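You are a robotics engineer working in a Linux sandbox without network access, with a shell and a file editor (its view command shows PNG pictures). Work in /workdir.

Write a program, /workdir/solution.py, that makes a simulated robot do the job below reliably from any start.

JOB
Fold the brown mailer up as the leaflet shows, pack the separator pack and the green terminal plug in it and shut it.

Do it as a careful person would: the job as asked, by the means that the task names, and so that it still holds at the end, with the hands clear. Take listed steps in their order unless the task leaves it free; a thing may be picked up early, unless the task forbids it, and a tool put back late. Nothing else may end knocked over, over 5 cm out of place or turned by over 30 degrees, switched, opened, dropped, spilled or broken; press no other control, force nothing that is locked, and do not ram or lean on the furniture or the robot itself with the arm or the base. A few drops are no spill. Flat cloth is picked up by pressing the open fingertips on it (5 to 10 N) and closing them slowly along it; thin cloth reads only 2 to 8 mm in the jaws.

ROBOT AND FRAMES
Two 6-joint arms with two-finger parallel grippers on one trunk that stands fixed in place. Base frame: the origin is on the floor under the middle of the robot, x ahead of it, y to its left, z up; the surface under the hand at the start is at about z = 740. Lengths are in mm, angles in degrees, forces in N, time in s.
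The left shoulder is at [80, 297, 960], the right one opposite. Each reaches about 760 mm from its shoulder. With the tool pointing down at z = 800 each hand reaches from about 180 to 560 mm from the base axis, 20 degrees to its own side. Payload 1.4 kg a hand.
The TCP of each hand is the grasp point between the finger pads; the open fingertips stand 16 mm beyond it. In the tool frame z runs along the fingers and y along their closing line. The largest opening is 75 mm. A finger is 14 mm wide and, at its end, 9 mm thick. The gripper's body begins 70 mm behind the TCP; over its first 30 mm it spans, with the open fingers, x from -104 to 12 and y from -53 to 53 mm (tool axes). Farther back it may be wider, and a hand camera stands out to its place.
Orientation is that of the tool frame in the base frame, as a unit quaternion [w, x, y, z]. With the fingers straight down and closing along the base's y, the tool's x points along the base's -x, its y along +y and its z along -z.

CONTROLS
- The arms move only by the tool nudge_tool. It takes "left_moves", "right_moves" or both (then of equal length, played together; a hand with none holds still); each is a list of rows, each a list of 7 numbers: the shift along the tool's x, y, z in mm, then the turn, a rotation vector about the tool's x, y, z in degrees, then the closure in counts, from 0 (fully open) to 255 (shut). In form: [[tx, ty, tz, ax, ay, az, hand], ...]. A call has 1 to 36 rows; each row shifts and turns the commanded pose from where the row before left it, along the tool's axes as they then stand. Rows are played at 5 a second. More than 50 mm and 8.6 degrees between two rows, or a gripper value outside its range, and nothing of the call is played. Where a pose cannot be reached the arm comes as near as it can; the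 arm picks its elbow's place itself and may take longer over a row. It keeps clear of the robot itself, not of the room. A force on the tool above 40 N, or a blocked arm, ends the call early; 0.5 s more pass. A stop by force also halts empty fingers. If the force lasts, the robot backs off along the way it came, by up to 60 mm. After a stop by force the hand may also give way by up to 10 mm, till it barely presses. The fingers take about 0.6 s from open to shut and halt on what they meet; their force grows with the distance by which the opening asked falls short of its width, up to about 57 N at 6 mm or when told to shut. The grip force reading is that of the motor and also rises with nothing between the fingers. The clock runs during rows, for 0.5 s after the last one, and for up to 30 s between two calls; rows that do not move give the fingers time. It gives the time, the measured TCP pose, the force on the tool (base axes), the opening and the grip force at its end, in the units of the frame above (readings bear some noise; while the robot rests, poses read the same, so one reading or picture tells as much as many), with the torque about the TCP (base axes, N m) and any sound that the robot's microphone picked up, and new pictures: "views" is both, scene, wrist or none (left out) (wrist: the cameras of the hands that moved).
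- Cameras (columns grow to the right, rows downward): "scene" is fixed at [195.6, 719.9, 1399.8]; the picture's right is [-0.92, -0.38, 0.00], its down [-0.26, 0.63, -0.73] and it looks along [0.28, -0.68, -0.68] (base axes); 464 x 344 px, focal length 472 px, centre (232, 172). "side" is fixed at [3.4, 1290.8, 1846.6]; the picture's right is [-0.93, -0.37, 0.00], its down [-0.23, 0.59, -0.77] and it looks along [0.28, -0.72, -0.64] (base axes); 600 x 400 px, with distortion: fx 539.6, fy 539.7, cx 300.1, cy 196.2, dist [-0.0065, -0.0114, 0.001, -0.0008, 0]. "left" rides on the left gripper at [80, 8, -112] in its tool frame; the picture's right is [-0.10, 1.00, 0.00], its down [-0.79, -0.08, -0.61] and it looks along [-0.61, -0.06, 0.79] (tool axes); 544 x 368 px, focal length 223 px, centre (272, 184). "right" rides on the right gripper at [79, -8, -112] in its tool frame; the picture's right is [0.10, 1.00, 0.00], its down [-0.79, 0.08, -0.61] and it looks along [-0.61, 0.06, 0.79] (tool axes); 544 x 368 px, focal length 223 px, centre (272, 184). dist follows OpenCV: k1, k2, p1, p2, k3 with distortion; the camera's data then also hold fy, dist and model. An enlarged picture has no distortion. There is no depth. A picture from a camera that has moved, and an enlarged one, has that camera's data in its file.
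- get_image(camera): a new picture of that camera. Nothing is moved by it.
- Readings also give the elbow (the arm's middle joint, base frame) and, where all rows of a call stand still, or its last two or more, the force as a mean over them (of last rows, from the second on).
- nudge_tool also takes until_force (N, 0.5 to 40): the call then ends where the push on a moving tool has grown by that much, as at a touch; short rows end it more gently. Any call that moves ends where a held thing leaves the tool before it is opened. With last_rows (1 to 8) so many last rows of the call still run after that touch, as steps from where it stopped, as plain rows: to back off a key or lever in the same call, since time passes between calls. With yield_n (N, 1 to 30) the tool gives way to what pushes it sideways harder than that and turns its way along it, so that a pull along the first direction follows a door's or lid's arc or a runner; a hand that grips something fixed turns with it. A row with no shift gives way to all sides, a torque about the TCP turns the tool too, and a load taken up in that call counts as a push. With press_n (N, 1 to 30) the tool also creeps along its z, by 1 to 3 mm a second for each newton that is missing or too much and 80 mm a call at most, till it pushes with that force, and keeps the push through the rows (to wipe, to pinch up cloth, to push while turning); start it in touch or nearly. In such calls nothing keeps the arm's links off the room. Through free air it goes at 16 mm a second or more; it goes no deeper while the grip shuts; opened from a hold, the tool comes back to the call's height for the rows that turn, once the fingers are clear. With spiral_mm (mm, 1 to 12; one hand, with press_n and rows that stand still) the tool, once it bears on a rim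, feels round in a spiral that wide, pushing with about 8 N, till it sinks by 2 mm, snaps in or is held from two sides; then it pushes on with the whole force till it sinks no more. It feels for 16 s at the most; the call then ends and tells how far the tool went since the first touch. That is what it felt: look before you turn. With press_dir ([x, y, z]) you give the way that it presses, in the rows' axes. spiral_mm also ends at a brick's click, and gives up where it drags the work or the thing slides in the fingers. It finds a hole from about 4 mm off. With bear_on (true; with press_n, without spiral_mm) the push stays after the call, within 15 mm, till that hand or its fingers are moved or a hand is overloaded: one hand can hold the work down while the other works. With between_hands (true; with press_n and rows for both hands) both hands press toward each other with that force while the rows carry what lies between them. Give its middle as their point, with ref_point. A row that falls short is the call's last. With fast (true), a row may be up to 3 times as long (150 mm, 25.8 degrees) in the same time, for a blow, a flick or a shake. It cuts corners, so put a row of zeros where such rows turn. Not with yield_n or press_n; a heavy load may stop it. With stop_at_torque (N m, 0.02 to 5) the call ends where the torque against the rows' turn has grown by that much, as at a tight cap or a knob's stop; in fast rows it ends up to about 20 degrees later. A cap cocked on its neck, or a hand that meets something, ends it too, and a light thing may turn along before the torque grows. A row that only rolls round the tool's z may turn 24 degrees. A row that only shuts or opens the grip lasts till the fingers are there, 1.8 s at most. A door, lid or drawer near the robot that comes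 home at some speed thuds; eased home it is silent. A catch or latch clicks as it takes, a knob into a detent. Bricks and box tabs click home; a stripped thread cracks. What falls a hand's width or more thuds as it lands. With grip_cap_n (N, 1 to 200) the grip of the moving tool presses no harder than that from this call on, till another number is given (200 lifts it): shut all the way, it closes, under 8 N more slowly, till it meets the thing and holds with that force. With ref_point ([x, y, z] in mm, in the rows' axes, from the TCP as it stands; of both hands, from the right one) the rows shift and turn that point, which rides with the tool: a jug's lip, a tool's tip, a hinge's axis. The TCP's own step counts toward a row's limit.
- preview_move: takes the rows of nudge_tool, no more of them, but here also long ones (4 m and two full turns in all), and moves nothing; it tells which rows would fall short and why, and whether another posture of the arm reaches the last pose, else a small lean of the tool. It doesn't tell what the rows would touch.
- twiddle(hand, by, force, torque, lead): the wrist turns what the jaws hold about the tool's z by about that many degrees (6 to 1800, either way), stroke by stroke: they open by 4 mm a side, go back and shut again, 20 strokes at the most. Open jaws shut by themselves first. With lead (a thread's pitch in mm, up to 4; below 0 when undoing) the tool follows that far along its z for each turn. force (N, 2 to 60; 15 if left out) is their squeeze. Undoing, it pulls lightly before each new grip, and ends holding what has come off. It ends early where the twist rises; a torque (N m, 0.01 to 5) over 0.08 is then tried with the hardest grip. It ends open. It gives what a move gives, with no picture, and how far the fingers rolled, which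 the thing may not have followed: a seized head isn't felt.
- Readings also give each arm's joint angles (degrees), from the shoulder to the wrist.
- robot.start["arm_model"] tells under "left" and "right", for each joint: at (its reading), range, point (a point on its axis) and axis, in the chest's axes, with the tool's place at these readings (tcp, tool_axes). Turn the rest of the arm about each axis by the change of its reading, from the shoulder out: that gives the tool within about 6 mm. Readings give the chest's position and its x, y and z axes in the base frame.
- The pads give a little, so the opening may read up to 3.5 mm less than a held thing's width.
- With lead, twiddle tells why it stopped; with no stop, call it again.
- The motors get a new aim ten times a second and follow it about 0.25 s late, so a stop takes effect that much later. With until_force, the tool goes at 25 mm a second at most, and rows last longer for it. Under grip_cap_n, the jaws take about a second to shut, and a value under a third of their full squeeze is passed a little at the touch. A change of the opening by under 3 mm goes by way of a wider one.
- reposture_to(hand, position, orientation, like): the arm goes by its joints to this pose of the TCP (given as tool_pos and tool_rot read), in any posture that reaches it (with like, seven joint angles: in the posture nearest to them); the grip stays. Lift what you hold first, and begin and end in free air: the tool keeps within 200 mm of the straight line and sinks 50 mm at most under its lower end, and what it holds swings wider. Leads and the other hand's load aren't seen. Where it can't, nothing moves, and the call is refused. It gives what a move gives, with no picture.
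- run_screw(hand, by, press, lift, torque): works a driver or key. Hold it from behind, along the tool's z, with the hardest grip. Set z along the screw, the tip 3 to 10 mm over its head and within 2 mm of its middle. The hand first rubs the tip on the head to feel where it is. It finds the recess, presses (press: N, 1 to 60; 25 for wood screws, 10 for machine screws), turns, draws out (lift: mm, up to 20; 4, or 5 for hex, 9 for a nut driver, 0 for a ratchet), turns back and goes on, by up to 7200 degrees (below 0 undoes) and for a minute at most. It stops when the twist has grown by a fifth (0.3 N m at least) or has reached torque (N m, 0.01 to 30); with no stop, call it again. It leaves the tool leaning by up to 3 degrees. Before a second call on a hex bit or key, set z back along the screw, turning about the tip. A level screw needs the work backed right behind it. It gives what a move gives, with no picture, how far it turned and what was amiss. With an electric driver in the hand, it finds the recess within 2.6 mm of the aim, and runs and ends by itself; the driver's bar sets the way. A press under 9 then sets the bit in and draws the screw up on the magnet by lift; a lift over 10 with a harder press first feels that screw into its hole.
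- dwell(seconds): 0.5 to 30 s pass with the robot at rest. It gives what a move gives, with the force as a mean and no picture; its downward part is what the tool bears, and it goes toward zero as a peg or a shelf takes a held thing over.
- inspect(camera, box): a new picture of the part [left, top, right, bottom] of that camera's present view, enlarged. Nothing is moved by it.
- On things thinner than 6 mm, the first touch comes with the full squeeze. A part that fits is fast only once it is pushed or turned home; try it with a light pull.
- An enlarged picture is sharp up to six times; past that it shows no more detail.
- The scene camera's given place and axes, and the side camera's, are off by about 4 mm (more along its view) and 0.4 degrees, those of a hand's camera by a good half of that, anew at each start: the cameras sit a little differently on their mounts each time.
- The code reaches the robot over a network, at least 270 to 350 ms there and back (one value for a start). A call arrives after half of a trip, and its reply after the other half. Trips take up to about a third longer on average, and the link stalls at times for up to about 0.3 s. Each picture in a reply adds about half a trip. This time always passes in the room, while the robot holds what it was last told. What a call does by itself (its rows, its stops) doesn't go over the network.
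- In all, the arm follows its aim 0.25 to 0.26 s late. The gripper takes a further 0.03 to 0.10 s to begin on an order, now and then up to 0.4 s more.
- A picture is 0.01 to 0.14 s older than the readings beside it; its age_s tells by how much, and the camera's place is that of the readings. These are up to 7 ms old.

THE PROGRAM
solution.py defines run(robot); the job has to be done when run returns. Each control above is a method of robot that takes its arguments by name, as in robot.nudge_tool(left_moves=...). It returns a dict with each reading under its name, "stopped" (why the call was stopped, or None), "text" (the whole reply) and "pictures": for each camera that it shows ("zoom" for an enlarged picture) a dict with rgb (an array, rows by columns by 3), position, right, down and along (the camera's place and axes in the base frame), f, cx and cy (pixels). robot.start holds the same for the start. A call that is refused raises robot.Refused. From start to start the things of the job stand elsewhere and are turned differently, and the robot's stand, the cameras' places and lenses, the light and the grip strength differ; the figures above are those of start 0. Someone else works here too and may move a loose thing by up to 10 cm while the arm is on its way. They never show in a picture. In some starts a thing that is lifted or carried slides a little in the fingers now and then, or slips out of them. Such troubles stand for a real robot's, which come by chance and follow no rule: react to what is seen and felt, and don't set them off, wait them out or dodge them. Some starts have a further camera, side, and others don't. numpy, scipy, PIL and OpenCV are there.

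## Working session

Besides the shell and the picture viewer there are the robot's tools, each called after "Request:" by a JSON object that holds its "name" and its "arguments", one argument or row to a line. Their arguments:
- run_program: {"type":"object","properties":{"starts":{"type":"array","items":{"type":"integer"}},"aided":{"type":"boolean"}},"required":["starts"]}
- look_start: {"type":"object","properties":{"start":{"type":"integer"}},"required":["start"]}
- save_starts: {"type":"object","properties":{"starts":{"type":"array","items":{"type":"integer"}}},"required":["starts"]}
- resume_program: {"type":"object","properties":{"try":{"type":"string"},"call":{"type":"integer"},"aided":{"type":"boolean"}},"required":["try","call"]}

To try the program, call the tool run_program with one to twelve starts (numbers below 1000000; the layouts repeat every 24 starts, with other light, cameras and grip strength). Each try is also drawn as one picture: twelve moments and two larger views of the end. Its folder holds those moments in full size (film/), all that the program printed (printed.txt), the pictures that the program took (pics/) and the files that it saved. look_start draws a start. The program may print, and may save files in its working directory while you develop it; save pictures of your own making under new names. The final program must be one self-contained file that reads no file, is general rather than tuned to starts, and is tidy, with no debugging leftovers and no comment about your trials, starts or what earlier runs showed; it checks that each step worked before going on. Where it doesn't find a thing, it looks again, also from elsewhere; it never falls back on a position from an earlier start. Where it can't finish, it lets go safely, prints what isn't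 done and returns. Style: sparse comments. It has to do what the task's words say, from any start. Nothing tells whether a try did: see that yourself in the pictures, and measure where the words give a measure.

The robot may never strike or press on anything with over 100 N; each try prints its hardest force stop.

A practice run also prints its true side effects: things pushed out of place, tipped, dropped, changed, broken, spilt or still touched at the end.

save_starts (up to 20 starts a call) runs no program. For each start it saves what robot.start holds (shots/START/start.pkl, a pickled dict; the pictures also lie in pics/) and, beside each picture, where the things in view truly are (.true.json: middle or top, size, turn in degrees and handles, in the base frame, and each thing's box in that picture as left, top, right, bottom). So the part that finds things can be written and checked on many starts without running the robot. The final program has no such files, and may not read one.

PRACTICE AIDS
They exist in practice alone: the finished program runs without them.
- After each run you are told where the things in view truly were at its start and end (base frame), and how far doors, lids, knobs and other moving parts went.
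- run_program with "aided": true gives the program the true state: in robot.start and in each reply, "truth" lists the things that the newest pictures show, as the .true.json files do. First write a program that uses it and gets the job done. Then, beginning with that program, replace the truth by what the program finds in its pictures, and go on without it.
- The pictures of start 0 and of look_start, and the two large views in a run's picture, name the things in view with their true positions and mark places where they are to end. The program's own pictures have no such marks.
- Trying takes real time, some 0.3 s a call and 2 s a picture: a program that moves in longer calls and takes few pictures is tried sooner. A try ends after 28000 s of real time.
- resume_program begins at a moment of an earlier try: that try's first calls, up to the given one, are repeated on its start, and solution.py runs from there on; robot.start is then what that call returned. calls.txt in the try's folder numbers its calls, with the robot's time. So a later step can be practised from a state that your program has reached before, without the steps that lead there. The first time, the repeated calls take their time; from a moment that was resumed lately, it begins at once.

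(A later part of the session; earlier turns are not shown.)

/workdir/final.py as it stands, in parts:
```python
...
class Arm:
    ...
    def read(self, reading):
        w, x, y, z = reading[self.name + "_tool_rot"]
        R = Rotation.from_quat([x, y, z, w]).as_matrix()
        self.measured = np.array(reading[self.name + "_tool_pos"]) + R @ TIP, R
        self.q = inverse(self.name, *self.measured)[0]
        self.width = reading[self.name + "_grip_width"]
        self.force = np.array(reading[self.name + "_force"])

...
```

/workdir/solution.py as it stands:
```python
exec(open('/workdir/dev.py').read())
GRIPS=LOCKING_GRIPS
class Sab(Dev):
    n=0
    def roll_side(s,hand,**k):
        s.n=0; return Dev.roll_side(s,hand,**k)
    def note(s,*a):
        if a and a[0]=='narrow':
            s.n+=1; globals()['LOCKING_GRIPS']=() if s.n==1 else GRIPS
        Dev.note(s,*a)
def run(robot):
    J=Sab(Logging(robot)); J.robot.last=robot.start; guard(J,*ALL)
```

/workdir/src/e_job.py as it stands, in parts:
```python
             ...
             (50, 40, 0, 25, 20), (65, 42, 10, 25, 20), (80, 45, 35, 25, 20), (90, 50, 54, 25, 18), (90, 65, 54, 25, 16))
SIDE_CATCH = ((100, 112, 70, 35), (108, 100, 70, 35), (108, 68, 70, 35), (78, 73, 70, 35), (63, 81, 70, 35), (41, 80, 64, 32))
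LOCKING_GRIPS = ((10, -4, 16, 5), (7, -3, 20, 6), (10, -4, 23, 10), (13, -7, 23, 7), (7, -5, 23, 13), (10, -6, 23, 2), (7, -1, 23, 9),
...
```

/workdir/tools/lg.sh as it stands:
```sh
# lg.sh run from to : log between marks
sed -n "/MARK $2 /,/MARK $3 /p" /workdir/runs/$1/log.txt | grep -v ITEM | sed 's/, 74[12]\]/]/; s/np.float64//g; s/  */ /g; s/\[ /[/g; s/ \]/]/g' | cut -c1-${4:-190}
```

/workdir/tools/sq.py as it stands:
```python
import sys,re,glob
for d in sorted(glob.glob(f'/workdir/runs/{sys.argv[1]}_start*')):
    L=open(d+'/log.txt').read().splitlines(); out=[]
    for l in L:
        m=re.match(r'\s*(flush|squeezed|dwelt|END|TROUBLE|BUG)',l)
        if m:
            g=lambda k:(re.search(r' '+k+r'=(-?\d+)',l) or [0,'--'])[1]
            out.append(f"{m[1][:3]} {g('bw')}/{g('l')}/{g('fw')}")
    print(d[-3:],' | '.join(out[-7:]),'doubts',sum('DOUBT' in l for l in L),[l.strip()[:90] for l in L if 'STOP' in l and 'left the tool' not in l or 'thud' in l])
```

```bash
cd /workdir && cp final_a.py solution.py; grep -n "STOP" runs/089_start114/log.txt | grep -v "left the tool"; tools/lg.sh 089_start114 back box 170; for s in 37 110 62; do tools/lg.sh 089_start$s back box 110 | grep -E "pressed|^L|SOUND" ; echo; done; python3 tools/sq.py 089
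```

```text
30:   STOP 156 stopped in row 3 (left hand): the force on the tool passed its limit at 40 N (the readings are from after the stop); the
MARK back call 484 t 675.5
 up ([414, 16], -91, 0) bw=86 riw=51 rwt=13 w 1.1 53.7 el[-4.4 -4.6 1.2] F[-0.1 -1.1 12.7] er[2.3 -2.2 -0.7] F[4.1 -3.5 2.7]
 over ([415, 16], -91, 0) bw=86 riw=129 rwt=9 w 1.1 39.8 el[-4.5 -4.4 1.3] F[-0.7 -1.1 14.] er[-2.4 -1.8 -0.4] F[2.9 -1.6 3.1]
 STOP 498 stopped in row 5 (right hand): the held thing left the tool; the commanded pose is now the measured one
 narrow ([416, 18], -91, 0) bw=86 riw=126 rwt=52 w 1.1 9.5 el[-4.3 -3.6 0.8] F[-0. -1.6 14.] er[-3.1 -2.9 2.5] F[3. -4.6 3.5]
L24 r 297 0.76 err[-2. -4.9] -0.1 | row=52 | ([416, 18], -91, 0) bw=86 fw=87 liw=20 riw=76 rwt=26
 up ([416, 18], -91, 0) bw=86 riw=76 row=74 rwt=26 w 1.1 64.4 el[-4.1 -3.3 0.4] F[-0.4 -1.3 13.] er[2.1 -0.7 0.5] F[2.8 -1.9 0.3]
 over ([417, 18], -91, 0) bw=86 riw=107 rwt=34 w 1.1 39.8 el[-4.5 -3.3 0.5] F[-1.4 -1.7 13.6] er[-0.9 -2.7 -1.6] F[3.3 -2.5 2.7]
 narrow ([418, 19], -91, 0) bw=87 riw=126 rwt=51 w 1.1 12.9 el[-5.6 -2.3 0.2] F[0. -1.4 14.4] er[-1.2 0.5 0.2] F[1. -3.2 2.9]
 SOUND 524 heard: click, click
 pressed 10 16 ([418, 19], -91, 0) bw=87 w 1.1 9.4 el[-5.5 -2.3 0.1] F[-1.6 -1.9 13.7] er[-0.9 -0.8 -1.3] F[-2.1 1. -4.2]
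L25 l 331 0.85 err[-0.9 -2.3] 0.2 | bw=86 l=1 lbe=93 fw=88 | ([418, 17], -91, 0) bw=87 fw=87 liw=20 l=-2
 over ([418, 17], -91, 0) bw=87 fw=87 lfe=167 w 0.0 5.8 el[-0.4 2.4 -0.8] F[2.4 4.3 -0.5] er[2.2 -4.7 -5.5] F[-0.2 -0.1 11.2]
L26 l 383 0.89 err[-0.5 -2.7] 0.2 | lfe=94 fw=88 | ([418, 17], -91, 0) bw=87 fw=87 lfe=94 liw=20
 up ([418, 16], -91, 0) lfe=94 liw=50 lwt=14 w 54.0 5.8 el[-1.3 -2.2 -0.1] F[-3.1 -3.4 2.2] er[3.4 -4.8 -5.7] F[0.2 0.3 10.7]
 over ([418, 16], -91, 0) bw=86 liw=129 lwt=8 w 40.2 5.8 el[4.6 -2. -0.2] F[-0.8 -2.1 3.1] er[3.5 -4.8 -5.7] F[0.2 -0.2 11.3]
 STOP 565 stopped in row 5 (left hand): the held thing left the tool; the commanded pose is now the measured one
 narrow ([418, 16], -91, 0) bw=86 liw=127 lwt=49 w 10.2 5.8 el[5.2 0.6 4.2] F[-0.8 -2.6 3.4] er[3.6 -4.8 -5.8] F[-1.1 1.7 9.8]
L27 l 266 0.81 err[-0.1 -2.] -0.1 | low=52 | ([418, 16], -91, 0) bw=86 fw=87 liw=76 lwt=25
 up ([418, 16], -91, 0) bw=86 liw=76 low=74 lwt=25 w 63.9 5.8 el[-0.3 0.7 0.4] F[-1.5 -1.4 -2.3] er[3.7 -5. -5.9] F[-0. 0.6 9.9]
 over ([418, 15], -91, 0) bw=86 liw=110 lwt=33 w 40.0 5.8 el[2.4 -1.6 -2.6] F[-1.7 -2.7 2.8] er[3.8 -5. -5.9] F[-0.3 0.1 10.3]
 narrow ([418, 14], -91, 0) bw=86 liw=127 lwt=49 w 11.0 5.8 el[4.9 0.6 2.3] F[-0. -2.8 2.5] er[4.5 -5.2 -6.] F[-0.8 0.8 10.1]
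 SOUND 592 heard: click, click
 pressed 10 16 ([418, 14], -91, 0) bw=86 w 9.7 5.8 el[3.7 0.1 -0.5] F[2.5 0.6 -3.4] er[4.6 -5.2 -6.] F[-0.3 -0.4 11.9]
L28 l 333 0.92 err[-1.7 -2.4] -0.4 | bw=86 l=0 | ([418, 14], -91, 0) bw=86 fw=87 lwt=86
L29 lr 697 0.93 err[0.2 -5.2] -0.5 | bw=86 l=-1 | ([385, 4], -89, 0) lwt=86
MARK box call 616 t 845.0
L26 r 320 0.81 err[-1.5 -2.1] 0.5 | row=53 | ([434, -1], -95, 0) bw=85 fw=87 liw=19 l=-2 riw=75 rwt=26
 SOUND 471 heard: click, click
 pressed 10 16 ([436, 0], -94, 0) bw=86 w 0.8 9.9 el[-2.3 -2.5 -2.7] F[-1. -1.1 11.3] er[0. -2.1 -2.2] F[-0. -
L27 l 355 0.88 err[-0.9 -4.4] 0.0 | bw=86 l=-2 lbe=92 fw=89 | ([436, -1], -94, 0) bw=86 fw=87 liw=19
L28 l 371 0.89 err[-2.4 -3.6] 0.1 | lfe=98 fw=89 | ([435, -1], -94, 0) bw=86 fw=87 lfe=98 liw=19
L29 l 271 0.77 err[-2. -4.5] 0.0 | low=52 | ([435, -2], -94, 0) bw=85 fw=87 liw=78 lwt=25
 pressed 10 16 ([449, -17], -99, 0) bw=91 lbe=132 liw=122 lwt=-12 w 56.1 6.0 el[43.4 7.1 31.2] F[-0.5 -10.6 7.
 pressed 7 20 ([450, -17], -99, 0) bw=91 lbe=126 liw=125 lwt=-13 w 55.1 6.0 el[41.8 6.5 29.4] F[1.9 -9. 5.4] e
 pressed 10 23 ([450, -17], -99, 0) bw=91 lbe=113 liw=128 lwt=-10 w 53.3 6.0 el[42.1 3.4 24.6] F[0.8 -8.3 5.1]
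 pressed 13 23 ([449, -16], -98, 0) bw=91 liw=123 lwt=55 w 12.9 5.9 el[20.7 0.5 1.4] F[3.6 -0.3 -2.8] er[13.2 
 pressed 7 23 ([450, -16], -99, 0) bw=91 liw=125 lwt=55 w 8.8 6.1 el[16.6 -4.4 1.5] F[-2.1 -7.3 1.7] er[13.5 1
 pressed 10 23 ([447, -15], -98, 0) bw=91 liw=123 lwt=57 w 10.6 5.8 el[17.2 2. 1.9] F[2.8 2.7 -5.1] er[12.1 1.
 pressed 7 23 ([448, -15], -98, 0) bw=91 liw=120 lwt=59 w 7.9 5.8 el[14.3 -4. 0.5] F[2.9 -2.8 0.4] er[11.8 1.1
 pressed 13 23 ([448, -15], -98, 0) bw=91 liw=113 lwt=67 w 13.8 5.8 el[17.9 -6.8 -2.1] F[-3. -6.4 3.6] er[11.9
L30 l 245 0.74 err[8.3 -3.9] 0.0 | low=45 | ([436, 3, 743], -94, 1) bw=91 fw=83 liw=77 lwt=35
 SOUND 588 heard: click, click
 pressed 10 16 ([436, -5], -94, 0) bw=91 w 10.3 5.8 el[1.5 0.5 3.] F[-1.5 -2.7 0.] er[3.3 -5.4 -7.2] F[0.8 0.9
L31 l 242 0.64 err[-0.6 -10.2] 0.7 | bw=90 l=-2 | ([436, -5], -94, 0) bw=91 fw=84 lwt=86
L32 lr 608 0.76 err[-1.5 -8.5] 1.1 | bw=89 l=-1 | ([412, -12], -93, 0) lwt=86

L24 r 284 0.73 err[-2.4 -2.7] -0.1 | row=52 | ([425, 11], -93, 0) bw=86 fw=87 liw=20 l=-2 riw=76 rwt=25
 pressed 10 16 ([425, 14], -94, 0) bw=87 lbe=94 riw=110 rwt=70 w 1.0 8.8 el[-6.6 -1.9 -3.6] F[-1.4 -0.8 14.1] 
 SOUND 471 heard: click, click
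 pressed 7 20 ([426, 15], -94, 0) bw=87 lbe=94 w 1.0 7.0 el[-6.9 -1.6 -3.6] F[-1.7 -0. 12.1] er[1. -3.2 -1.9] 
L25 l 329 0.83 err[-0. -1.2] 0.0 | bw=87 l=-1 lbe=94 fw=88 | ([426, 14], -93, 0) bw=87 fw=87 lbe=94 liw=20
L26 l 352 0.85 err[-1.2 -0.8] 0.2 | lfe=94 fw=88 | ([425, 13], -93, 0) bw=87 fw=87 lbe=94 liw=20
L27 l 268 0.78 err[-1.5 -1.] 0.2 | low=52 | ([426, 10], -93, 0) bw=86 fw=87 liw=76 lwt=26
 SOUND 538 heard: click, click
 pressed 10 16 ([426, 9], -93, 0) bw=86 w 9.1 5.9 el[1.8 -1.1 -1.3] F[1.2 -0. -3.3] er[3.2 -5.2 -5.2] F[0.1 -0
L28 l 312 0.80 err[-1. -2.] -0.1 | bw=84 l=1 | ([426, 9], -93, 0) bw=86 fw=87
L29 lr 724 0.93 err[-1.2 -3.7] -0.7 | bw=85 l=-0 | ([394, 0], -89, 0) 

L25 r 315 0.79 err[-4.4 -3.9] 0.3 | row=53 | ([430, 8], -91, 0) bw=87 fw=87 liw=19 riw=76 rwt=28
 pressed 10 16 ([430, 10], -91, 0) bw=88 riw=106 rwt=73 w 0.8 9.6 el[-6.4 -1.6 -2.1] F[-3.7 -1.5 14.3] er[2. -
 SOUND 522 heard: click, click
 pressed 7 20 ([431, 11], -91, 0) bw=88 w 0.8 7.2 el[-6.8 -0.9 -2.1] F[-1.5 -0.4 13.] er[2.7 -3.2 -2.8] F[1.2 
L26 l 370 0.90 err[-2.3 -1.1] 0.5 | bw=89 l=-2 lbe=94 fw=87 | ([431, 9], -91, 0) bw=88 fw=87 liw=19 riw=94 rwt
L27 l 394 0.91 err[-2.3 -2.] 0.4 | lfe=94 fw=88 | ([431, 9], -91, 0) bw=88 fw=87 lfe=94 liw=19 riw=94 rwt=86
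L28 l 297 0.83 err[-1.3 -1.9] -0.2 | low=52 | ([431, 6], -91, 0) bw=88 fw=87 liw=76 lwt=26 riw=94 rwt=86
 SOUND 590 heard: click, click
 pressed 10 16 ([432, 5], -91, 0) bw=88 riw=94 rwt=86 w 9.6 5.7 el[0.6 -1.9 -2.7] F[-0.6 -1.7 -1.] er[5.4 -7. 
L29 l 328 0.84 err[-2. -1.5] -0.2 | bw=88 l=-2 | ([432, 5], -91, 0) bw=88 fw=87 riw=94 rwt=86
L30 lr 691 0.89 err[-1.9 -3.5] -0.3 | bw=87 l=-1 | ([392, -2], -89, 0) riw=94 rwt=86

110 flu 83/99/85 | squ 83/99/85 | squ 90/92/90 | squ 90/92/90 | dwe 90/92/90 | END --/92/90 doubts 0 []
114 flu 83/99/85 | squ 83/99/86 | squ 89/93/91 | squ 89/93/91 | dwe 89/93/91 | END --/93/91 doubts 0 ['STOP 156 stopped in row 3 (left hand): the force on the tool passed its limit at 40 N (the']
t37 flu 88/94/84 | squ 88/94/84 | squ 89/93/91 | squ 89/93/91 | dwe 89/93/91 | END --/93/91 doubts 1 []
t62 flu 84/98/85 | squ 84/98/87 | squ 89/93/91 | squ 89/93/91 | dwe 89/93/91 | END --/93/91 doubts 0 []
```

```bash
cd /workdir && sed -n 18,44p runs/089_start114/log.txt | cut -c1-220; echo; tools/lg.sh 089_start37 back box 190 | sed -n 17,30p; cat src/c_wpush.py
```

```text
MARK clear call 101 t 112.2
F err[ 0.3 -0.9] 0.0 pred [-0.3  0.9] -0 at [354.4  89.9] -66
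F err[-0.5 -0.6] 0.0 pred [ 0.9 -0.4] -0 at [354.4  90.9] -66
   r (138+60j) (121-58j) -116 [118.7 -59.8   0.4] [-1.8  6.9 -1.1] ([286, 115, 741], -91, 0)  w 75.0 0.0
F err[0.2 2. ] -1.0 pred [12.8 -3. ] 4 at [295.3 108. ] -94
F err[-0.4 -1.7] -0.8 pred [0.6 3.7] -0 at [291.7 108.9] -93
   l (-138+60j) (-115+67j) 4 [-114.5   67.7   -0. ] [-2.3 -2.6  1.4] ([286, 90, 741], -91, 0)  w 0.0 0.0
F err[-1.8 -1. ] -0.4 pred [-0.9  1.6] -3 at [293.1  85.2] -92
F err[-1.8 -2.6] -0.7 pred [0.  1.6] 0 at [291.5  85.2] -92
   l (-215+0j) (-167+36j) 38 [-163.7   39.4    1.6] [-2.9 -3.7  2.9] ([302, 41, 741], -94, 0)  w 0.0 0.0
F err[-2.3 -2.4] -0.4 pred [-0.5  3.6] -1 at [307.2  36.6] -95
F err[-2.1  0.1] -0.4 pred [-0.1 -2.5] -0 at [309.7  36.3] -95
   STOP 156 stopped in row 3 (left hand): the force on the tool passed its limit at 40 N (the readings are from after the stop); the
   stopped in row 3 (left hand): the force on the tool passed its limit at 40 N (the readings are from after the stop); the commanded pose is now the measured one ([302, 41, 741], -94, 0)  w 0.0 0.0
F err[-0.4 -1.4] -0.5 pred [-1.8  1.5] 0 at [308.   34.6] -95
F err[-0.5 -2. ] -0.5 pred [0.1 0.6] 0 at [307.4  34.8] -95
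   l (-138-60j) (-114-54j) 27 [-115.4  -55.     3. ] [-4.5 -2.2  1.9] ([315, 21, 741], -92, 0)  w 0.0 0.0
F err[-1.4 -3. ] -0.3 pred [ 3.4 -1.9] 0 at [319.3  15.6] -93
F err[-1.2 -0.8] -0.3 pred [-0.3 -2.2] 0 at [321.5  15.2] -93
   l (-138+60j) (-129+49j) -11 [-129.    48.7    0.7] [-0.1  5.5 -0.9] ([309, 12, 741], -89, 0)  w 0.0 0.0
F err[-1.1 -2.3] -0.2 pred [3.  1.8] -1 at [313.8   6.2] -90
MARK slid call 191 t 221.7
F err[-1.8 -3. ] 0.2 pred [0.7 0.7] -0 at [313.1   6.8] -90
L1 l 194 0.99 err[-1.8 -1.2] -0.3 | liw=-2 | ([309, 12, 741], -89, 0) 
   64.6 ([309, 12, 741], -89, 0) liw=26 lwt=10 w 61.2 59.4
L2 l 179 0.99 err[-1.1 -1.3] -0.3 | liw=6 | ([309, 12, 741], -89, 0) liw=7
   64.6 ([309, 12, 741], -89, 0) liw=38 lwt=5 w 59.5 59.6

 over ([436, -1], -94, 0) bw=85 liw=132 lwt=9 w 39.7 5.8 el[5.3 -3.3 -0.8] F[-1.1 -2.2 3.4] er[1.8 -5.1 -7.] F[-0.7 -0.4 11.4]
 narrow ([436, -2], -94, 0) bw=85 liw=126 lwt=53 w 9.2 5.8 el[6.5 -1.4 2.5] F[-0.8 -4.1 4.7] er[2.3 -5.1 -6.9] F[-0.6 -1.3 12.3]
L29 l 271 0.77 err[-2. -4.5] 0.0 | low=52 | ([435, -2], -94, 0) bw=85 fw=87 liw=78 lwt=25
 up ([435, -2], -94, 0) bw=85 liw=78 low=67 lwt=26 w 64.1 5.8 el[-0.5 0.2 -1.7] F[-1. 0.7 -4.4] er[2.2 -5.1 -6.9] F[-0.2 0.2 12.5]
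 over ([445, -15], -97, 0) bw=91 lbe=131 liw=118 low=82 lwt=-7 w 56.1 5.8 el[20.9 2.9 20.1] F[-9.9 -10.6 12.5] er[12.2 -0.4 -7.1] F[2. 4.9 11.2]
 narrow ([447, -16], -98, 0) bw=91 lbe=134 liw=117 low=85 lwt=-6 w 56.6 6.0 el[39.1 4.6 26.4] F[-5.2 -14.4 15.4] er[13.5 0.2 -7.] F[1.3 4.6 11.7]
 pressed 10 16 ([449, -17], -99, 0) bw=91 lbe=132 liw=122 lwt=-12 w 56.1 6.0 el[43.4 7.1 31.2] F[-0.5 -10.6 7.5] er[14.3 1.1 -6.9] F[1.1 3.5 12.]
 pressed 7 20 ([450, -17], -99, 0) bw=91 lbe=126 liw=125 lwt=-13 w 55.1 6.0 el[41.8 6.5 29.4] F[1.9 -9. 5.4] er[14.3 1.4 -6.8] F[1.4 3.3 11.6]
 pressed 10 23 ([450, -17], -99, 0) bw=91 lbe=113 liw=128 lwt=-10 w 53.3 6.0 el[42.1 3.4 24.6] F[0.8 -8.3 5.1] er[14.5 2. -6.9] F[1.9 2.4 12.8]
 STOP 547 stopped in row 10 (left hand): the held thing left the tool; the commanded pose is now the measured one
 STOP 548 stopped in row 4 (left hand): the held thing left the tool; the commanded pose is now the measured one
 pressed 13 23 ([449, -16], -98, 0) bw=91 liw=123 lwt=55 w 12.9 5.9 el[20.7 0.5 1.4] F[3.6 -0.3 -2.8] er[13.2 1.8 -6.4] F[-0.3 5.4 11.2]
 pressed 7 23 ([450, -16], -99, 0) bw=91 liw=125 lwt=55 w 8.8 6.1 el[16.6 -4.4 1.5] F[-2.1 -7.3 1.7] er[13.5 1.9 -6.6] F[0.6 4.1 10.3]
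 pressed 10 23 ([447, -15], -98, 0) bw=91 liw=123 lwt=57 w 10.6 5.8 el[17.2 2. 1.9] F[2.8 2.7 -5.1] er[12.1 1.2 -6.7] F[0.7 3.1 9.5]

# ---------------------------------------------------------------- sliding the flat blank

FRICTION_CENTRE, FRICTION_RADIUS = 70j, 140.0
BEAM_WIDTH = 40
BLANK_HULL = np.array(both_halves([(45, -113), (133, -113), (211, -50), (211, 50), (170, 122), (130, 195), (65, 272)])) @ [1, 1j]
Shove = namedtuple("Shove", "place out shifts turns")


def make_shoves():
    """Strokes of a fingertip in a corner of the blank, and how the blank follows; points are complex numbers."""
    shoves = []
    for s in (1, -1):
        for x, y, out, cone in ((138.5, -60, -45, 56), (138.5, 60, 45, 56), (79.5, 220, 50, 50), (215, 0, 0, 24),
                                (50, -119, -90, 24), (190, -56, -90, 24), (190, 56, 90, 24), (135.5, 177, 0, 20)):
            place, away = complex(s * x, y), complex(s * cos(out), sin(out))
            for off in np.linspace(-cone, cone, 1 + 2 * round(cone / 14)):
                push, arm = -away * np.exp(1j * np.radians(off)), place - FRICTION_CENTRE
                spin = (arm.conjugate() * push).imag / FRICTION_RADIUS ** 2 + 1e-9
                pole = FRICTION_CENTRE + 1j * push / spin
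                for length in (8, 15, 25, 40, 60, 85, 120, 170):
                    turns = np.exp(1j * np.linspace(0, 1, 7) * np.sign(spin) * length / abs(place - pole))
                    if length < 100 or cone > 40:
                        shoves.append(Shove(place, away, pole * (1 - turns), turns))
    return shoves


SHOVES = make_shoves()


def planar(frame):
    return complex(*frame.origin[:2]), complex(*frame.R[:2, 0])


def reach_cost(hand, points):
    """Far strokes cost more, most of all outward ones, in which the fingertip digs into the table."""
    r = np.abs(points - complex(*FOOT[hand][:2]))
    cost = np.maximum(r - 400, 0) / 15 + np.maximum(280 - points.real, 0) / 4
    outward = np.maximum(r[..., -1] - r.min(-1), 0) * np.clip((r[..., -1] - 380) / 60, 0.1, 1) / 2
    return np.where((points.real > 240) & (r > 220) & (r < 570), cost, np.inf).max(-1) + outward


def plan_shove(box, goal, keep_off, failed):
    """The first of a few strokes that bring the blank nearest to the goal, and the hand for it."""
    places, shifts, turns = (np.array([getattr(s, k) for s in SHOVES]) for k in ("place", "shifts", "turns"))
    shifts, turns = shifts[:, ::3], turns[:, ::3]
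    effort = 14 + np.abs(shifts[:, -1] + (turns[:, -1] - 1) * places) / 25
    (at, heading), (goal_at, goal_heading) = planar(box), planar(goal)
    far_goal = goal_at.real + 280
    far = max((at + heading * BLANK_HULL).real.max(), far_goal) + 3
    at, heading, spent, first, best = np.array([at]), np.array([heading]), np.zeros(1), None, (np.inf, None, None)
    for _ in range(5):
        ats, headings = at[:, None, None] + heading[:, None, None] * shifts, heading[:, None, None] * turns
        reach = np.array([reach_cost(h, ats + headings * places[:, None]) for h in HANDS])
        hull = ats[..., 1:, None] + headings[..., 1:, None] * BLANK_HULL
        centre = ats[..., -1] + headings[..., -1] * FRICTION_CENTRE
        cost = spent[:, None] + effort + reach.min(0) + 3 * np.maximum(hull.real.max((-1, -2)) - far, 0) + np.maximum(340 - centre.real, 0)
        cost += np.maximum(hull[..., -1, :].real.max(-1) - far_goal, 0) / 8
        for thing in keep_off:
            cost += np.maximum(90 - np.abs(hull - thing).min((-1, -2)), 0)
        if first is None:
            cost += 1000 * np.isin(places, failed)
        miss = np.hypot(np.abs(centre - goal_at - goal_heading * FRICTION_CENTRE), 170 * np.angle(headings[..., -1] / goal_heading))
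        i, j = np.unravel_index(np.argsort((cost + 1.5 * miss).ravel())[:BEAM_WIDTH], cost.shape)
        first = [(SHOVES[b], HANDS[reach[:, a, b].argmin()]) if first is None else first[a] for a, b in zip(i, j)]
        at, heading, spent = ats[i, j, -1], headings[i, j, -1], cost[i, j]
        score = spent + 4 * miss[i, j]
        if score.min() < best[0]:
            best = score.min(), *first[score.argmin()]
    return best[1:]


def reaching(hand, p, least=0):
    """Fingers down at a point, the camera outward, the hand leaning toward its shoulder as far as it must."""
    side = WORLD.sub(0, 0, -90).side(hand)
    way = (FOOT[hand] - p) @ side.R
    return side.tool(0, np.clip((np.hypot(*way[:2]) - 450) / 3.2, least, 50), azimuth(way))
```

```bash
cd /workdir && sed -n 24,300p src/e_job.py
```

```text
class Job:
    def __init__(self, robot):
        self.robot, self.arms = robot, Arms(robot)
        self.box, self.angles, self.places = None, {}, {}

    def views(self, *hands):
        return [View(self.robot.get_image(camera=h)["pictures"][h], self.arms[h]) for h in hands]

    def overview(self):
        return self.views(*HANDS) + [View(self.robot.get_image(camera="scene")["pictures"]["scene"])]

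    def look(self, *hands, scan={}, free=(), least=35):
        """Updates the mailer's pose; hinges in scan are sought over a range of angles, free ones near their last."""
        views = self.views(*hands)
        fit = fit_mailer(views, self.box, self.angles, scan, free)
        if fit.bare > 0.13 or fit.share < 0.53 or fit.count < 2 * least:
            again = fit_mailer(views, seek(self.overview(), self.box, self.angles), self.angles, scan, free)
            self.note("DOUBT", fit[:3], again[:3])
            fit = max(fit, again, key=lambda f: f.count * (1 - f.bare))
        if fit.bare > 0.33 or fit.count < least:
            raise Trouble("the mailer does not look as it should")
        self.box, self.angles = fit.box, fit.angles
        return fit

    def survey(self):
        """Finds the blank and the items, and learns the arms' errors from many views of the blank."""
        pictures = self.robot.start["pictures"]
        views = [View(pictures["scene"])] + [View(pictures[h], self.arms[h]) for h in HANDS]
        for _ in range(3):
            stand = WORLD.sub(350, np.clip(find_blank(views).origin[1], -60, 80), -90)
            views = []
            for x, y, z, *attitude in SURVEY:
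                self.arms.move({h: [Aim(stand.side(h)(x, y, z), stand.side(h).tool(*attitude), OPEN)] for h in HANDS},
                               step=35, turn=7, swing=True, wait=2)
                views += self.views(*HANDS)
            self.box, seen = calibrate(self.arms, views, find_blank(views))
            self.note("survey", seen)
            if min(seen.values()) >= 7:
                break
        if min(seen.values()) < 4:
            raise Trouble("the blank was not seen clearly")
        self.places = {item: find_item(views, item, most=4) for item in ITEMS}

    def locate(self, item):
        """Where an item lies; if that is not known, it is sought from one place after another."""
        for x, y, z, *attitude in 2 * VANTAGES:
            if self.places[item]:
                return self.places[item]
            self.arms.move({h: [Aim(FLAT_SPOT.side(h)(x, y, z), FLAT_SPOT.side(h).tool(*attitude), OPEN)] for h in HANDS},
                           step=35, swing=True, wait=2)
            self.places[item] = find_item(self.overview(), item, most=5)
        raise Trouble(f"the {item.name} is nowhere to be seen")

    def pick(self, item):
        """Grips an item, looking again on the way down; gives the hand, and whether its grip suits packing."""
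        arms = self.arms
        for _ in range(8):
            hand = "left" if self.locate(item).origin[1] > 0 else "right"
            R, square = plan_grasp(arms[hand], item, self.places[item])
            self.aside(OTHER[hand], out=300)
            for height, most in ((100, 35), (36, 12)):
                before = self.places[item]
                arms.go(hand, Aim(before(0, 0, height), R, OPEN), step=35, swing=height > 50, wait=2, grip_cap_n=200)
                place = self.places[item] = find_item(self.views(hand), item, most=4)
                self.note(item.name, place and (before.local(place.origin), azimuth(place.R[:, 0] @ before.R)))
                turn = place and wrap(2 * azimuth(place.R[:, 0] @ before.R)) / 2
                if not place or np.linalg.norm(place.origin - before.origin) > most or abs(turn) > 8:
                    break
                R = rz(turn) @ R
            else:
                with suppress(Stopped):
                    arms.go(hand, Aim(place(0, 0, 28), R), wait=1)
                    arms.settle(hand)
                    arms.go(hand, Aim(place(0, 0, GRASP_HEIGHT)), step=8, wait=1)
                    arms.settle(hand, tries=2)
                    arms.go(hand, Aim(grip=SHUT), wait=9, grip_cap_n=30)
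                    self.note("gripped", arms[hand].width, place.local(arms[hand].pose()[0]))
                    if arms[hand].width > 14:
                        return hand, square
                arms.go(hand, Aim(grip=OPEN), wait=2, grip_cap_n=200)
            if height < 50:
                self.rise(hand)
        raise Trouble(f"the {item.name} could not be picked up")

    def put_down(self, hand, p):
        arms = self.arms
        arms.go(hand, Aim(p + 18 * UP), wait=1)
        arms.settle(hand, tries=2)
        arms.go(hand, Aim(p), step=6, wait=2)
        arms.go(hand, Aim(grip=gap(arms[hand].width + 12)), wait=2, grip_cap_n=200)
        arms.go(hand, Aim(p + 15 * UP), Aim(p + 85 * UP))

    def set_aside(self, item, hand):
        """Carries a held item, just over the table, to where it is out of the way and easy to grip."""
        arm, side = self.arms[hand], -SIDE[hand]
        at, heading = planar(self.box)
        spot = WORLD.sub(390, side * np.clip((side * (at + heading * BLANK_HULL).imag).max() + 90, 390, 480))
        self.arms.go(hand, Aim(arm.aim.p + 16 * UP), Aim(spot(0, 0, GRASP_HEIGHT + 18), rz(180 - azimuth(arm.aim.R[:, 0])) @ arm.aim.R))
        self.put_down(hand, spot(0, 0, GRASP_HEIGHT))
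        self.arms.go(hand, Aim(grip=OPEN), wait=2)
        self.places[item] = find_item(self.views(hand), item, most=4)

    def put_in(self, item, hand):
        arms, side = self.arms, self.box.side(hand)
        arms.go(hand, Aim(arms[hand].aim.p + 16 * UP), Aim(side(220, -25, 30), self.box.tool(270, PACKING_LEAN)), wait=2)
        self.look(hand, free=["back wall", "lid"])
        arms.go(hand, Aim(self.box.side(hand)(170, -25, 92)), Aim(self.box(item.spot, -15, 92)), Aim(self.box(item.spot, 0, 85)), wait=1)
        arms.settle(hand, tries=2)
        self.put_down(hand, self.box(item.spot, 0, GRASP_HEIGHT + CARD))
        arms.go(hand, Aim(self.box(item.spot, -45, 200), self.box.tool(270, 15), OPEN), wait=2)
        self.look(hand, free=["back wall", "lid"])
        self.places[item] = find_item(self.views(hand), item, CARD, 4)
        arms.go(hand, Aim(side(200, -45, 200)))

    def shift(self, item, packing=False):
        """Takes an item into the mailer or aside; one that slips on the way is looked for anew."""
        hand, square = self.pick(item)
        try:
            (self.put_in if packing and square else self.set_aside)(item, hand)
        except Stopped:
            self.release(hand)
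            self.places[item] = find_item(self.views(hand), item, most=4)

    def is_clear(self, item):
        place = self.locate(item).origin
        at, heading = planar(self.box)
        near = np.abs(at + heading * BLANK_HULL - complex(*place[:2])).min()
        return abs(place[1]) > 340 and near > 70 and abs(self.box.local(place)[0]) > 200

    def is_packed(self, item):
        place = self.locate(item)
        x, y, _ = self.box.local(place.origin + corners(item.length, item.width) @ place.R.T).T
        self.note(item.name, x.min().round(), x.max().round(), y.min().round(), y.max().round())
        return np.abs(x).max() < HALF_WIDTH and np.abs(y).max() < HALF_DEPTH + 10

    def clear_table(self):
        for item in ITEMS:
            for _ in range(4):
                if self.is_clear(item):
                    break
                self.shift(item)
                if abs(self.locate(item).origin[1]) > 360:
                    break

    def pack(self):
        for item in ITEMS:
            for _ in range(6):
                self.shift(item, packing=True)
                if self.is_packed(item):
                    break
            else:
                raise Trouble(f"the {item.name} is not in the mailer")

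    def release(self, hand):
        """Opens a hand a little and draws it back the way its fingers point."""
        arm = self.arms[hand]
        p, R = arm.pose()
        self.arms.go(hand, Aim(p, R, gap(arm.width + 14)), wait=3, grip_cap_n=200, slippery=True, checks=0)
        self.arms.go(hand, Aim(p - 50 * R[:, 2] + 40 * UP), wait=2)

    def aside(self, *hands, out=200):
        sides = {h: FLAT_SPOT.side(h) for h in hands}
        self.arms.move({h: [Aim(s(out, 10, 125), s.tool(310, 20))] for h, s in sides.items()}, step=35, swing=True)

    def find_flat(self, *hands):
        views = self.views(*hands)
        box, _, count, share = track(views, self.box, self.angles, reaches=(30, 20, 12, 6, 4, 3), spread=40)
        if count < 60 or share < 0.7:
            self.aside(*HANDS)
            views = self.views(*HANDS)
            box = track(views, find_blank(views), self.angles, reaches=(14, 8, 5, 3))[0]
        self.box = box

    def shove(self, hand, shove):
        """One stroke of a fingertip against the blank's edge; none if the blank has moved meanwhile."""
        arms, start, path = self.arms, shove.place + 11 * shove.out, shove.shifts + shove.turns * shove.place
        first, last = (np.linalg.norm((self.box(p.real, p.imag, 0) - FOOT[hand])[:2]) for p in (start, path[-1]))

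        def at(place, z, force=NONE):
            p = self.box(place.real, place.imag, z)
            return Aim(p, reaching(hand, p, -15 if last > first + 5 else 0), SHUT, force)

        def tip():
            return complex(*self.box.local(arms[hand].pose()[0])[:2])
        arms.go(hand, at(start, 70), step=35, swing=True, wait=2)
        before = self.box
        self.find_flat(hand)
        if np.linalg.norm(self.box.origin - before.origin) > 20 or arms[hand].aim.p[2] > TABLE + 80:
            return
        arms.go(hand, at(start, 8), wait=1)
        arms.settle(hand, tries=1)
        arms.go(hand, *[at(p, -1, -1.5 * UP) for p in (start, *path)], step=10, wait=2)
        lag = path[-1] - tip()
        if 3 < abs(lag) < 30:
            arms.go(hand, at(path[-1] + 0.9 * lag, 0, -UP), step=8, wait=2)
        self.note(hand[0], np.round(shove.place), np.round(path[-1]), round(last - first), self.box.local(arms[hand].pose()[0]), arms[hand].force @ self.box.R)
        back = tip() + 4 * shove.out * shove.turns[-1]
        arms.go(hand, at(back, 8), at(back, 110), wait=2)
        self.box = self.box.sub(shove.shifts[-1].real, shove.shifts[-1].imag, np.degrees(np.angle(shove.turns[-1])))

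    def slide(self):
        """Pushes the blank to where both hands can work on it."""
        used, failed = None, []
        for _ in range(24):
            off = FLAT_SPOT.local(self.box.origin)
            if abs(off[0]) < 14 and -12 < off[1] < 6 and abs(azimuth(self.box.R[:, 0] @ FLAT_SPOT.R)) < 4:
                return self.aside(*HANDS)
            shove, hand = plan_shove(self.box, FLAT_SPOT, [planar(p)[0] for p in self.places.values() if p], failed)
            if hand != used:
                self.aside(OTHER[hand], out=320)
            try:
                self.shove(hand, shove)
                used, failed = hand, []
            except Trouble as trouble:
                self.note(trouble)
                failed.append(shove.place)
                self.rise(hand)
                self.aside(hand)
            self.find_flat(hand)
        raise Trouble("the blank could not be slid into place")

    def pry(self, hand, name, along, lean, enough):
        """Pinches a flat flap's edge and rocks the hand until the crease keeps the edge off the table."""
        arms = self.arms
        for attempt in range(14):
            def over(*args, **options):
                return astride(*hinge_of(self.box, hand, name, along + (0, 5, -5)[attempt % 3]), 270, lean, *args, **options)
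            arms.go(hand, over(z=40), swing=not attempt, wait=2, grip_cap_n=200)
            self.look(hand, scan={name: (0, 40)})
            if self.angles[name] > enough:
                return
            rocked, share = -1.5, (0.5, 0.4, 0.6)[attempt % 3]
            try:
                arms.go(hand, over(z=15), over(z=9), over(z=5), step=15, wait=1)
                arms.settle(hand, tries=1)
                arms.go(hand, over(press=20, share=share), wait=1)
                arms.go(hand, over(70, grip=SHUT, press=20, share=share), wait=4, grip_cap_n=13)
                width = arms[hand].width
                if width > hinge_of(self.box, hand, name)[1]:
                    rocked = 30
                    arms.go(hand, *[over(width - 0.07 * a, a, grip=SHUT, press=18) for a in between(0, rocked, 6)])
                self.note(width)
            except Stopped as e:
                self.note(e)
                rocked = min(rocked, 15)
            arms.go(hand, *[over(75, rocked, press=6)] * 2, over(75, rocked, z=25), grip_cap_n=200)
        raise Trouble(f"the {name} could not be lifted")

    def hold(self, hand, out, along, attitude, width=60, press=15, flat=False):
        """Pins the card with the fingertips; a flat blank is checked first and, if it has moved, slid back."""
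        for _ in range(4):
            before, side = self.box, self.box.side(hand)
            self.arms.go(hand, Aim(side(out, along, 90 if flat else 65), side.tool(*attitude), gap(width)), swing=True, wait=2 * flat)
            if flat:
                self.find_flat(hand)
            if np.linalg.norm(self.box.origin - before.origin) < 15 and abs(azimuth(self.box.R[:, 0] @ before.R)) < 6:
                break
            self.slide()
        side = self.box.side(hand)
        self.arms.go(hand, *[Aim(side(out, along, z)) for z in (18, 11, 6)], Aim(side(out, along, 3), force=-press * UP), wait=1)

    def rise(self, hand, height=70):
        self.arms.go(hand, Aim(self.arms[hand].aim.p + 5 * UP), Aim(self.arms[hand].aim.p + height * UP))

    def crease(self, hand, name, along, angle):
        """Bends a pried side flap with one fingertip."""
        arms = self.arms
        for _ in range(3):
            hinge, length = hinge_of(self.box, hand, name, along)
            arms.go(hand, Aim(hinge(length + 14, 0, 80), hinge.tool(270, 30, 0), SHUT),
                    *[Aim(hinge(length + 14, 0, z)) for z in (16, 5)], wait=1)
            arms.go(hand, *sweep(hinge, length, 10, 10), step=8, wait=1)
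            arms.go(hand, *sweep(hinge, length, 10, angle), wait=4)
            back = sweep(hinge, length, angle - 4, 0.55 * angle, 0)
            arms.go(hand, *back, Aim(back[-1].p + 35 * hinge.R[:, 0]), Aim(hinge(length, 10, 100), hinge.tool(270, 15, 0), OPEN), wait=1)
            self.look(hand, scan={name: (0, 120)})
```

```bash
cd /workdir && sed -n 145,162p runs/089_start114/calls.txt; grep -l "passed its limit" runs/0[89]*/log.txt; grep -h "passed its limit" runs/08[2-9]*/log.txt | grep STOP | cut -c1-80; ls runs/089_start114/pics | sed -n 130,175p | tr '\n' ' '
```

```text
145 167.9 s nudge_tool
146 168.2 s preview_move
147 170.6 s nudge_tool
148 170.9 s get_image
149 172.0 s preview_move
150 174.2 s nudge_tool
151 174.4 s get_image
152 175.2 s preview_move
153 176.8 s nudge_tool
154 177.8 s nudge_tool
155 178.2 s preview_move
156 179.5 s nudge_tool
157 179.8 s preview_move
158 181.4 s nudge_tool
159 181.8 s preview_move
160 184.6 s nudge_tool
161 185.6 s reposture_to
162 185.8 s get_image
runs/089_start114/log.txt
   STOP 156 stopped in row 3 (left hand): the force on the tool passed its limit
273_left.png 277_left.json 277_left.png 292_left.json 292_left.png 306_left.json 306_left.png 314_left.json 314_left.png 319_right.json 319_right.png 334_right.json 334_right.png 348_right.json 348_right.png 362_right.json 362_right.png 365_right.json 365_right.png 379_right.json 379_right.png 394_right.json 394_right.png 412_right.json 412_right.png 430_left.json 430_left.png 437_right.json 437_right.png 451_scene.json 451_scene.png 454_scene.json 454_scene.png 458_scene.json 458_scene.png 461_scene.json 461_scene.png 466_scene.json 466_scene.png 479_right.json 479_right.png 480_scene.json 480_scene.png 483_scene.json 483_scene.png 489_right.json 
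```

```bash
cd /workdir && python3 - <<'E'
p='src/e_job.py'; s=open(p).read()
s=s.replace("SIDE_CATCH = ((100, 112, 70, 35), (108, 100, 70, 35), (108, 68, 70, 35), (78, 73, 70, 35), (63, 81, 70, 35), (41, 80, 64, 32))",
"SIDE_CATCH = ((100, 112, 70, 35), (108, 100, 70, 35), (108, 68, 70, 35), (78, 75, 70, 35), (63, 84, 70, 35), (48, 89, 70, 35),\n              (30, 90, 70, 35), (40, 78, 54, 28))")
open(p,'w').write(s)
E
python3 tools/quick.py | tail -1; python3 tools/build.py; python3 tools/unused.py; awk 'length>140' final.py | wc -l; wc -l final.py; cp final.py solution.py; cp final.py final_b.py; python3 -c "import solution"
```

```text
ok
1702 lines
unused def run
default never overridden __init__ arm
140 0
0
1702 final.py
```

Request:
{"name": "run_program", "arguments": {
  "starts": [84,85,86,87,88,89,90,91,92,93,94,107]
}}

```text
start 84: the program ran to its end; ended at 1291 s after 837 calls; force stops 0; side effects: none; picture: runs/090_start84/film.png
truly, at the start (base frame, mm): brown mailer middle [404.0, -66.0, 741.0], turned -88.0 degrees; separator pack middle [494.0, 114.0, 749.0], turned -82.0 degrees; brown mailer inside top [408.0, -66.0, 742.0], turned -88.0 degrees; green terminal plug middle [329.0, -353.0, 749.0], turned 175.0 degrees; brown mailer right wall top middle [408.0, -214.0, 741.0], turned to -0.0 degrees (shut 90.0, open 0.0); brown mailer right inner wall middle [409.0, -246.0, 741.0], turned to 0.0 degrees (shut 90.0, open 0.0); brown mailer right outer wall middle [407.0, -182.0, 741.0], turned to -0.0 degrees (shut 90.0, open 0.0); brown mailer right front ear middle [325.0, -175.0, 741.0], turned to -0.0 degrees (shut 90.0, open 0.0); brown mailer right back ear middle [489.0, -171.0, 741.0], turned to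 0.0 degrees (shut 90.0, open 0.0); brown mailer front wall middle [321.0, -68.0, 741.0], turned to 0.0 degrees (shut 90.0, open 0.0); brown mailer back wall middle [488.0, -64.0, 741.0], turned to 0.0 degrees (shut 90.0, open 0.0); brown mailer right lid wing middle [574.0, -161.0, 741.0], turned to 0.0 degrees (shut 90.0, open 0.0); brown mailer lid middle [570.0, -62.0, 741.0], turned to -0.0 degrees (shut 90.0, open 0.0); brown mailer left front ear middle [319.0, 39.0, 741.0], turned to -0.0 degrees (shut 90.0, open 0.0); brown mailer left outer wall middle [401.0, 50.0, 741.0], turned to -0.0 degrees (shut 90.0, open 0.0); brown mailer left back ear middle [483.0, 43.0, 741.0], turned to 0.0 degrees (shut 90.0, open 0.0)
truly, at the end (base frame, mm): brown mailer middle [452.0, -90.0, 741.0], turned -40.0 degrees; separator pack middle [434.0, -78.0, 751.0], turned 49.0 degrees; brown mailer inside top [455.0, -87.0, 742.0], turned -40.0 degrees; green terminal plug middle [473.0, -111.0, 751.0], turned -130.0 degrees; brown mailer left wall top middle [388.0, -36.0, 801.0], turned to 86.4 degrees (shut 90.0, open 0.0); brown mailer left lid wing middle [395.0, -40.0, 778.0], turned to 93.8 degrees (shut 90.0, open 0.0); brown mailer left outer wall middle [387.0, -35.0, 771.0], turned to 89.6 degrees (shut 90.0, open 0.0); brown mailer left inner wall middle [391.0, -38.0, 772.0], turned to 92.9 degrees (shut 90.0, open 0.0); brown mailer left back ear middle [408.0, -13.0, 770.0], turned to 89.5 degrees (shut 90.0, open 0.0); brown mailer left front ear middle [369.0, -59.0, 769.0], turned to 89.5 degrees (shut 90.0, open 0.0); brown mailer tuck flap middle [419.0, -129.0, 773.0], turned to 88.3 degrees (shut 90.0, open 0.0); brown mailer front wall middle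 [418.0, -131.0, 771.0], turned to 91.3 degrees (shut 90.0, open 0.0); brown mailer right front ear middle [497.0, -167.0, 769.0], turned to 89.5 degrees (shut 90.0, open 0.0); brown mailer lid middle [454.0, -89.0, 801.0], turned to 91.3 degrees (shut 90.0, open 0.0); brown mailer right wall top middle [516.0, -144.0, 801.0], turned to 84.0 degrees (shut 90.0, open 0.0); brown mailer right lid wing middle [510.0, -138.0, 778.0], turned to 95.7 degrees (shut 90.0, open 0.0)
truly, parts that move: brown mailer right wall top turns from 90 (shut) to 0 (open) degrees: -0 at the start, -0 to 87.4 on the way, 84 at the end; brown mailer right inner wall turns from 90 (shut) to 0 (open) degrees: 0 at the start, 0 to 130 on the way, 95.2 at the end; brown mailer right outer wall turns from 90 (shut) to 0 (open) degrees: -0 at the start, -0.2 to 90.4 on the way, 89.6 at the end; brown mailer right front ear turns from 90 (shut) to 0 (open) degrees: -0 at the start, -10.7 to 158.1 on the way, 89.5 at the end; brown mailer right back ear turns from 90 (shut) to 0 (open) degrees: 0 at the start, 0 to 172 on the way, 89.5 at the end; brown mailer front wall turns from 90 (shut) to 0 (open) degrees: 0 at the start, 0 to 146.2 on the way, 91.3 at the end; brown mailer back wall turns from 90 (shut) to 0 (open) degrees: 0 at the start, -0.1 to 89.9 on the way, 89.1 at the end; brown mailer right lid wing turns from 90 (shut) to 0 (open) degrees: 0 at the start, 0 to 161.6 on the way, 95.7 at the end
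The mailer is folded, packed and shut.

start 85: the program ran to its end; ended at 1201 s after 802 calls; force stops 0; side effects: none; picture: runs/090_start85/film.png
truly, at the start (base frame, mm): brown mailer middle [311.0, 144.0, 741.0], turned -92.0 degrees; separator pack middle [467.0, 443.0, 749.0], turned -107.0 degrees; brown mailer inside top [315.0, 144.0, 742.0], turned -92.0 degrees; green terminal plug middle [278.0, -158.0, 749.0], turned 115.0 degrees; brown mailer right wall top middle [306.0, -4.0, 741.0], turned to 0.0 degrees (shut 90.0, open 0.0); brown mailer right inner wall middle [305.0, -36.0, 741.0], turned to 0.0 degrees (shut 90.0, open 0.0); brown mailer right outer wall middle [307.0, 28.0, 741.0], turned to -0.0 degrees (shut 90.0, open 0.0); brown mailer right front ear middle [225.0, 40.0, 741.0], turned to -0.0 degrees (shut 90.0, open 0.0); brown mailer right back ear middle [389.0, 35.0, 741.0], turned to 0.0 degrees (shut 90.0, open 0.0); brown mailer front wall middle [228.0, 147.0, 741.0], turned to 0.0 degrees (shut 90.0, open 0.0); brown mailer back wall middle [394.0, 142.0, 741.0], turned to -0.0 degrees (shut 90.0, open 0.0); brown mailer right lid wing middle [474.0, 39.0, 741.0], turned to 0.0 degrees (shut 90.0, open 0.0); brown mailer lid middle [477.0, 139.0, 741.0], turned to -0.0 degrees (shut 90.0, open 0.0); brown mailer left front ear middle [233.0, 254.0, 741.0], turned to -0.0 degrees (shut 90.0, open 0.0); brown mailer left outer wall middle [315.0, 260.0, 741.0], turned to -0.0 degrees (shut 90.0, open 0.0); brown mailer left back ear middle [396.0, 248.0, 741.0], turned to 0.0 degrees (shut 90.0, open 0.0)
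truly, at the end (base frame, mm): brown mailer middle [498.0, -91.0, 741.0], turned -31.0 degrees; separator pack middle [472.0, -72.0, 751.0], turned -127.0 degrees; green terminal plug middle [518.0, -108.0, 751.0], turned 60.0 degrees; brown mailer left wall top middle [426.0, -48.0, 801.0], turned to 84.9 degrees (shut 90.0, open 0.0); brown mailer left lid wing middle [435.0, -51.0, 777.0], turned to 97.7 degrees (shut 90.0, open 0.0); brown mailer left outer wall middle [424.0, -47.0, 771.0], turned to 89.6 degrees (shut 90.0, open 0.0); brown mailer left inner wall middle [428.0, -49.0, 772.0], turned to 94.4 degrees (shut 90.0, open 0.0); brown mailer left back ear middle [442.0, -22.0, 770.0], turned to 89.6 degrees (shut 90.0, open 0.0); brown mailer front wall middle [470.0, -136.0, 771.0], turned to 91.3 degrees (shut 90.0, open 0.0); brown mailer tuck flap middle [471.0, -135.0, 770.0], turned to 86.6 degrees (shut 90.0, open 0.0); brown mailer left front ear middle [411.0, -73.0, 769.0], turned to 89.5 degrees (shut 90.0, open 0.0); brown mailer right front ear middle [554.0, -160.0, 769.0], turned to 89.5 degrees (shut 90.0, open 0.0); brown mailer lid middle [499.0, -90.0, 799.0], turned to 92.8 degrees (shut 90.0, open 0.0); brown mailer right wall top middle [569.0, -135.0, 801.0], turned to 83.3 degrees (shut 90.0, open 0.0); brown mailer right lid wing middle [562.0, -129.0, 777.0], turned to 97.5 degrees (shut 90.0, open 0.0); brown mailer right inner wall middle [567.0, -133.0, 772.0], turned to 96.0 degrees (shut 90.0, open 0.0)
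truly, parts that move: brown mailer right wall top turns from 90 (shut) to 0 (open) degrees: 0 at the start, 0 to 87.6 on the way, 83.3 at the end; brown mailer right inner wall turns from 90 (shut) to 0 (open) degrees: 0 at the start, -0.1 to 128 on the way, 96 at the end; brown mailer right outer wall turns from 90 (shut) to 0 (open) degrees: -0 at the start, -0.7 to 90.4 on the way, 89.6 at the end; brown mailer right front ear turns from 90 (shut) to 0 (open) degrees: -0 at the start, -11.5 to 158.2 on the way, 89.5 at the end; brown mailer right back ear turns from 90 (shut) to 0 (open) degrees: 0 at the start, 0 to 172 on the way, 89.5 at the end; brown mailer front wall turns from 90 (shut) to 0 (open) degrees: 0 at the start, 0 to 146.6 on the way, 91.3 at the end; brown mailer back wall turns from 90 (shut) to 0 (open) degrees: -0 at the start, -1.4 to 90.3 on the way, 89.3 at the end; brown mailer right lid wing turns from 90 (shut) to 0 (open) degrees: 0 at the start, 0 to 171.7 on the way, 97.5 at the end
The mailer is folded, packed and shut.

start 86: the program ran to its end; ended at 1242 s after 818 calls; force stops 0; side effects: none; picture: runs/090_start86/film.png
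truly, at the start (base frame, mm): brown mailer middle [349.0, 155.0, 741.0], turned -113.0 degrees; separator pack middle [586.0, 331.0, 749.0], turned 3.0 degrees; brown mailer inside top [352.0, 153.0, 742.0], turned -113.0 degrees; green terminal plug middle [217.0, -340.0, 749.0], turned -13.0 degrees; brown mailer left front ear middle [315.0, 285.0, 741.0], turned to -0.0 degrees (shut 90.0, open 0.0); brown mailer left inner wall middle [419.0, 321.0, 741.0], turned to 0.0 degrees (shut 90.0, open 0.0); brown mailer left wall top middle [407.0, 291.0, 741.0], turned to 0.0 degrees (shut 90.0, open 0.0); brown mailer left outer wall middle [394.0, 262.0, 741.0], turned to -0.0 degrees (shut 90.0, open 0.0); brown mailer front wall middle [272.0, 187.0, 741.0], turned to 0.0 degrees (shut 90.0, open 0.0)
truly, at the end (base frame, mm): brown mailer middle [480.0, -97.0, 741.0], turned -33.0 degrees; separator pack middle [453.0, -79.0, 751.0], turned 49.0 degrees; brown mailer inside top [482.0, -93.0, 742.0], turned -33.0 degrees; green terminal plug middle [498.0, -112.0, 751.0], turned 59.0 degrees; brown mailer left wall top middle [410.0, -51.0, 801.0], turned to 86.5 degrees (shut 90.0, open 0.0); brown mailer left lid wing middle [416.0, -54.0, 778.0], turned to 91.7 degrees (shut 90.0, open 0.0); brown mailer left outer wall middle [408.0, -49.0, 771.0], turned to 89.6 degrees (shut 90.0, open 0.0); brown mailer left inner wall middle [413.0, -52.0, 772.0], turned to 92.8 degrees (shut 90.0, open 0.0); brown mailer left back ear middle [427.0, -25.0, 770.0], turned to 89.5 degrees (shut 90.0, open 0.0); brown mailer left front ear middle [394.0, -75.0, 769.0], turned to 89.5 degrees (shut 90.0, open 0.0); brown mailer tuck flap middle [452.0, -139.0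, 774.0], turned to 88.5 degrees (shut 90.0, open 0.0); brown mailer front wall middle [451.0, -141.0, 771.0], turned to 91.3 degrees (shut 90.0, open 0.0); brown mailer right front ear middle [534.0, -167.0, 769.0], turned to 89.5 degrees (shut 90.0, open 0.0); brown mailer lid middle [481.0, -95.0, 801.0], turned to 91.1 degrees (shut 90.0, open 0.0); brown mailer right wall top middle [550.0, -143.0, 801.0], turned to 83.2 degrees (shut 90.0, open 0.0); brown mailer right lid wing middle [543.0, -137.0, 779.0], turned to 97.1 degrees (shut 90.0, open 0.0)
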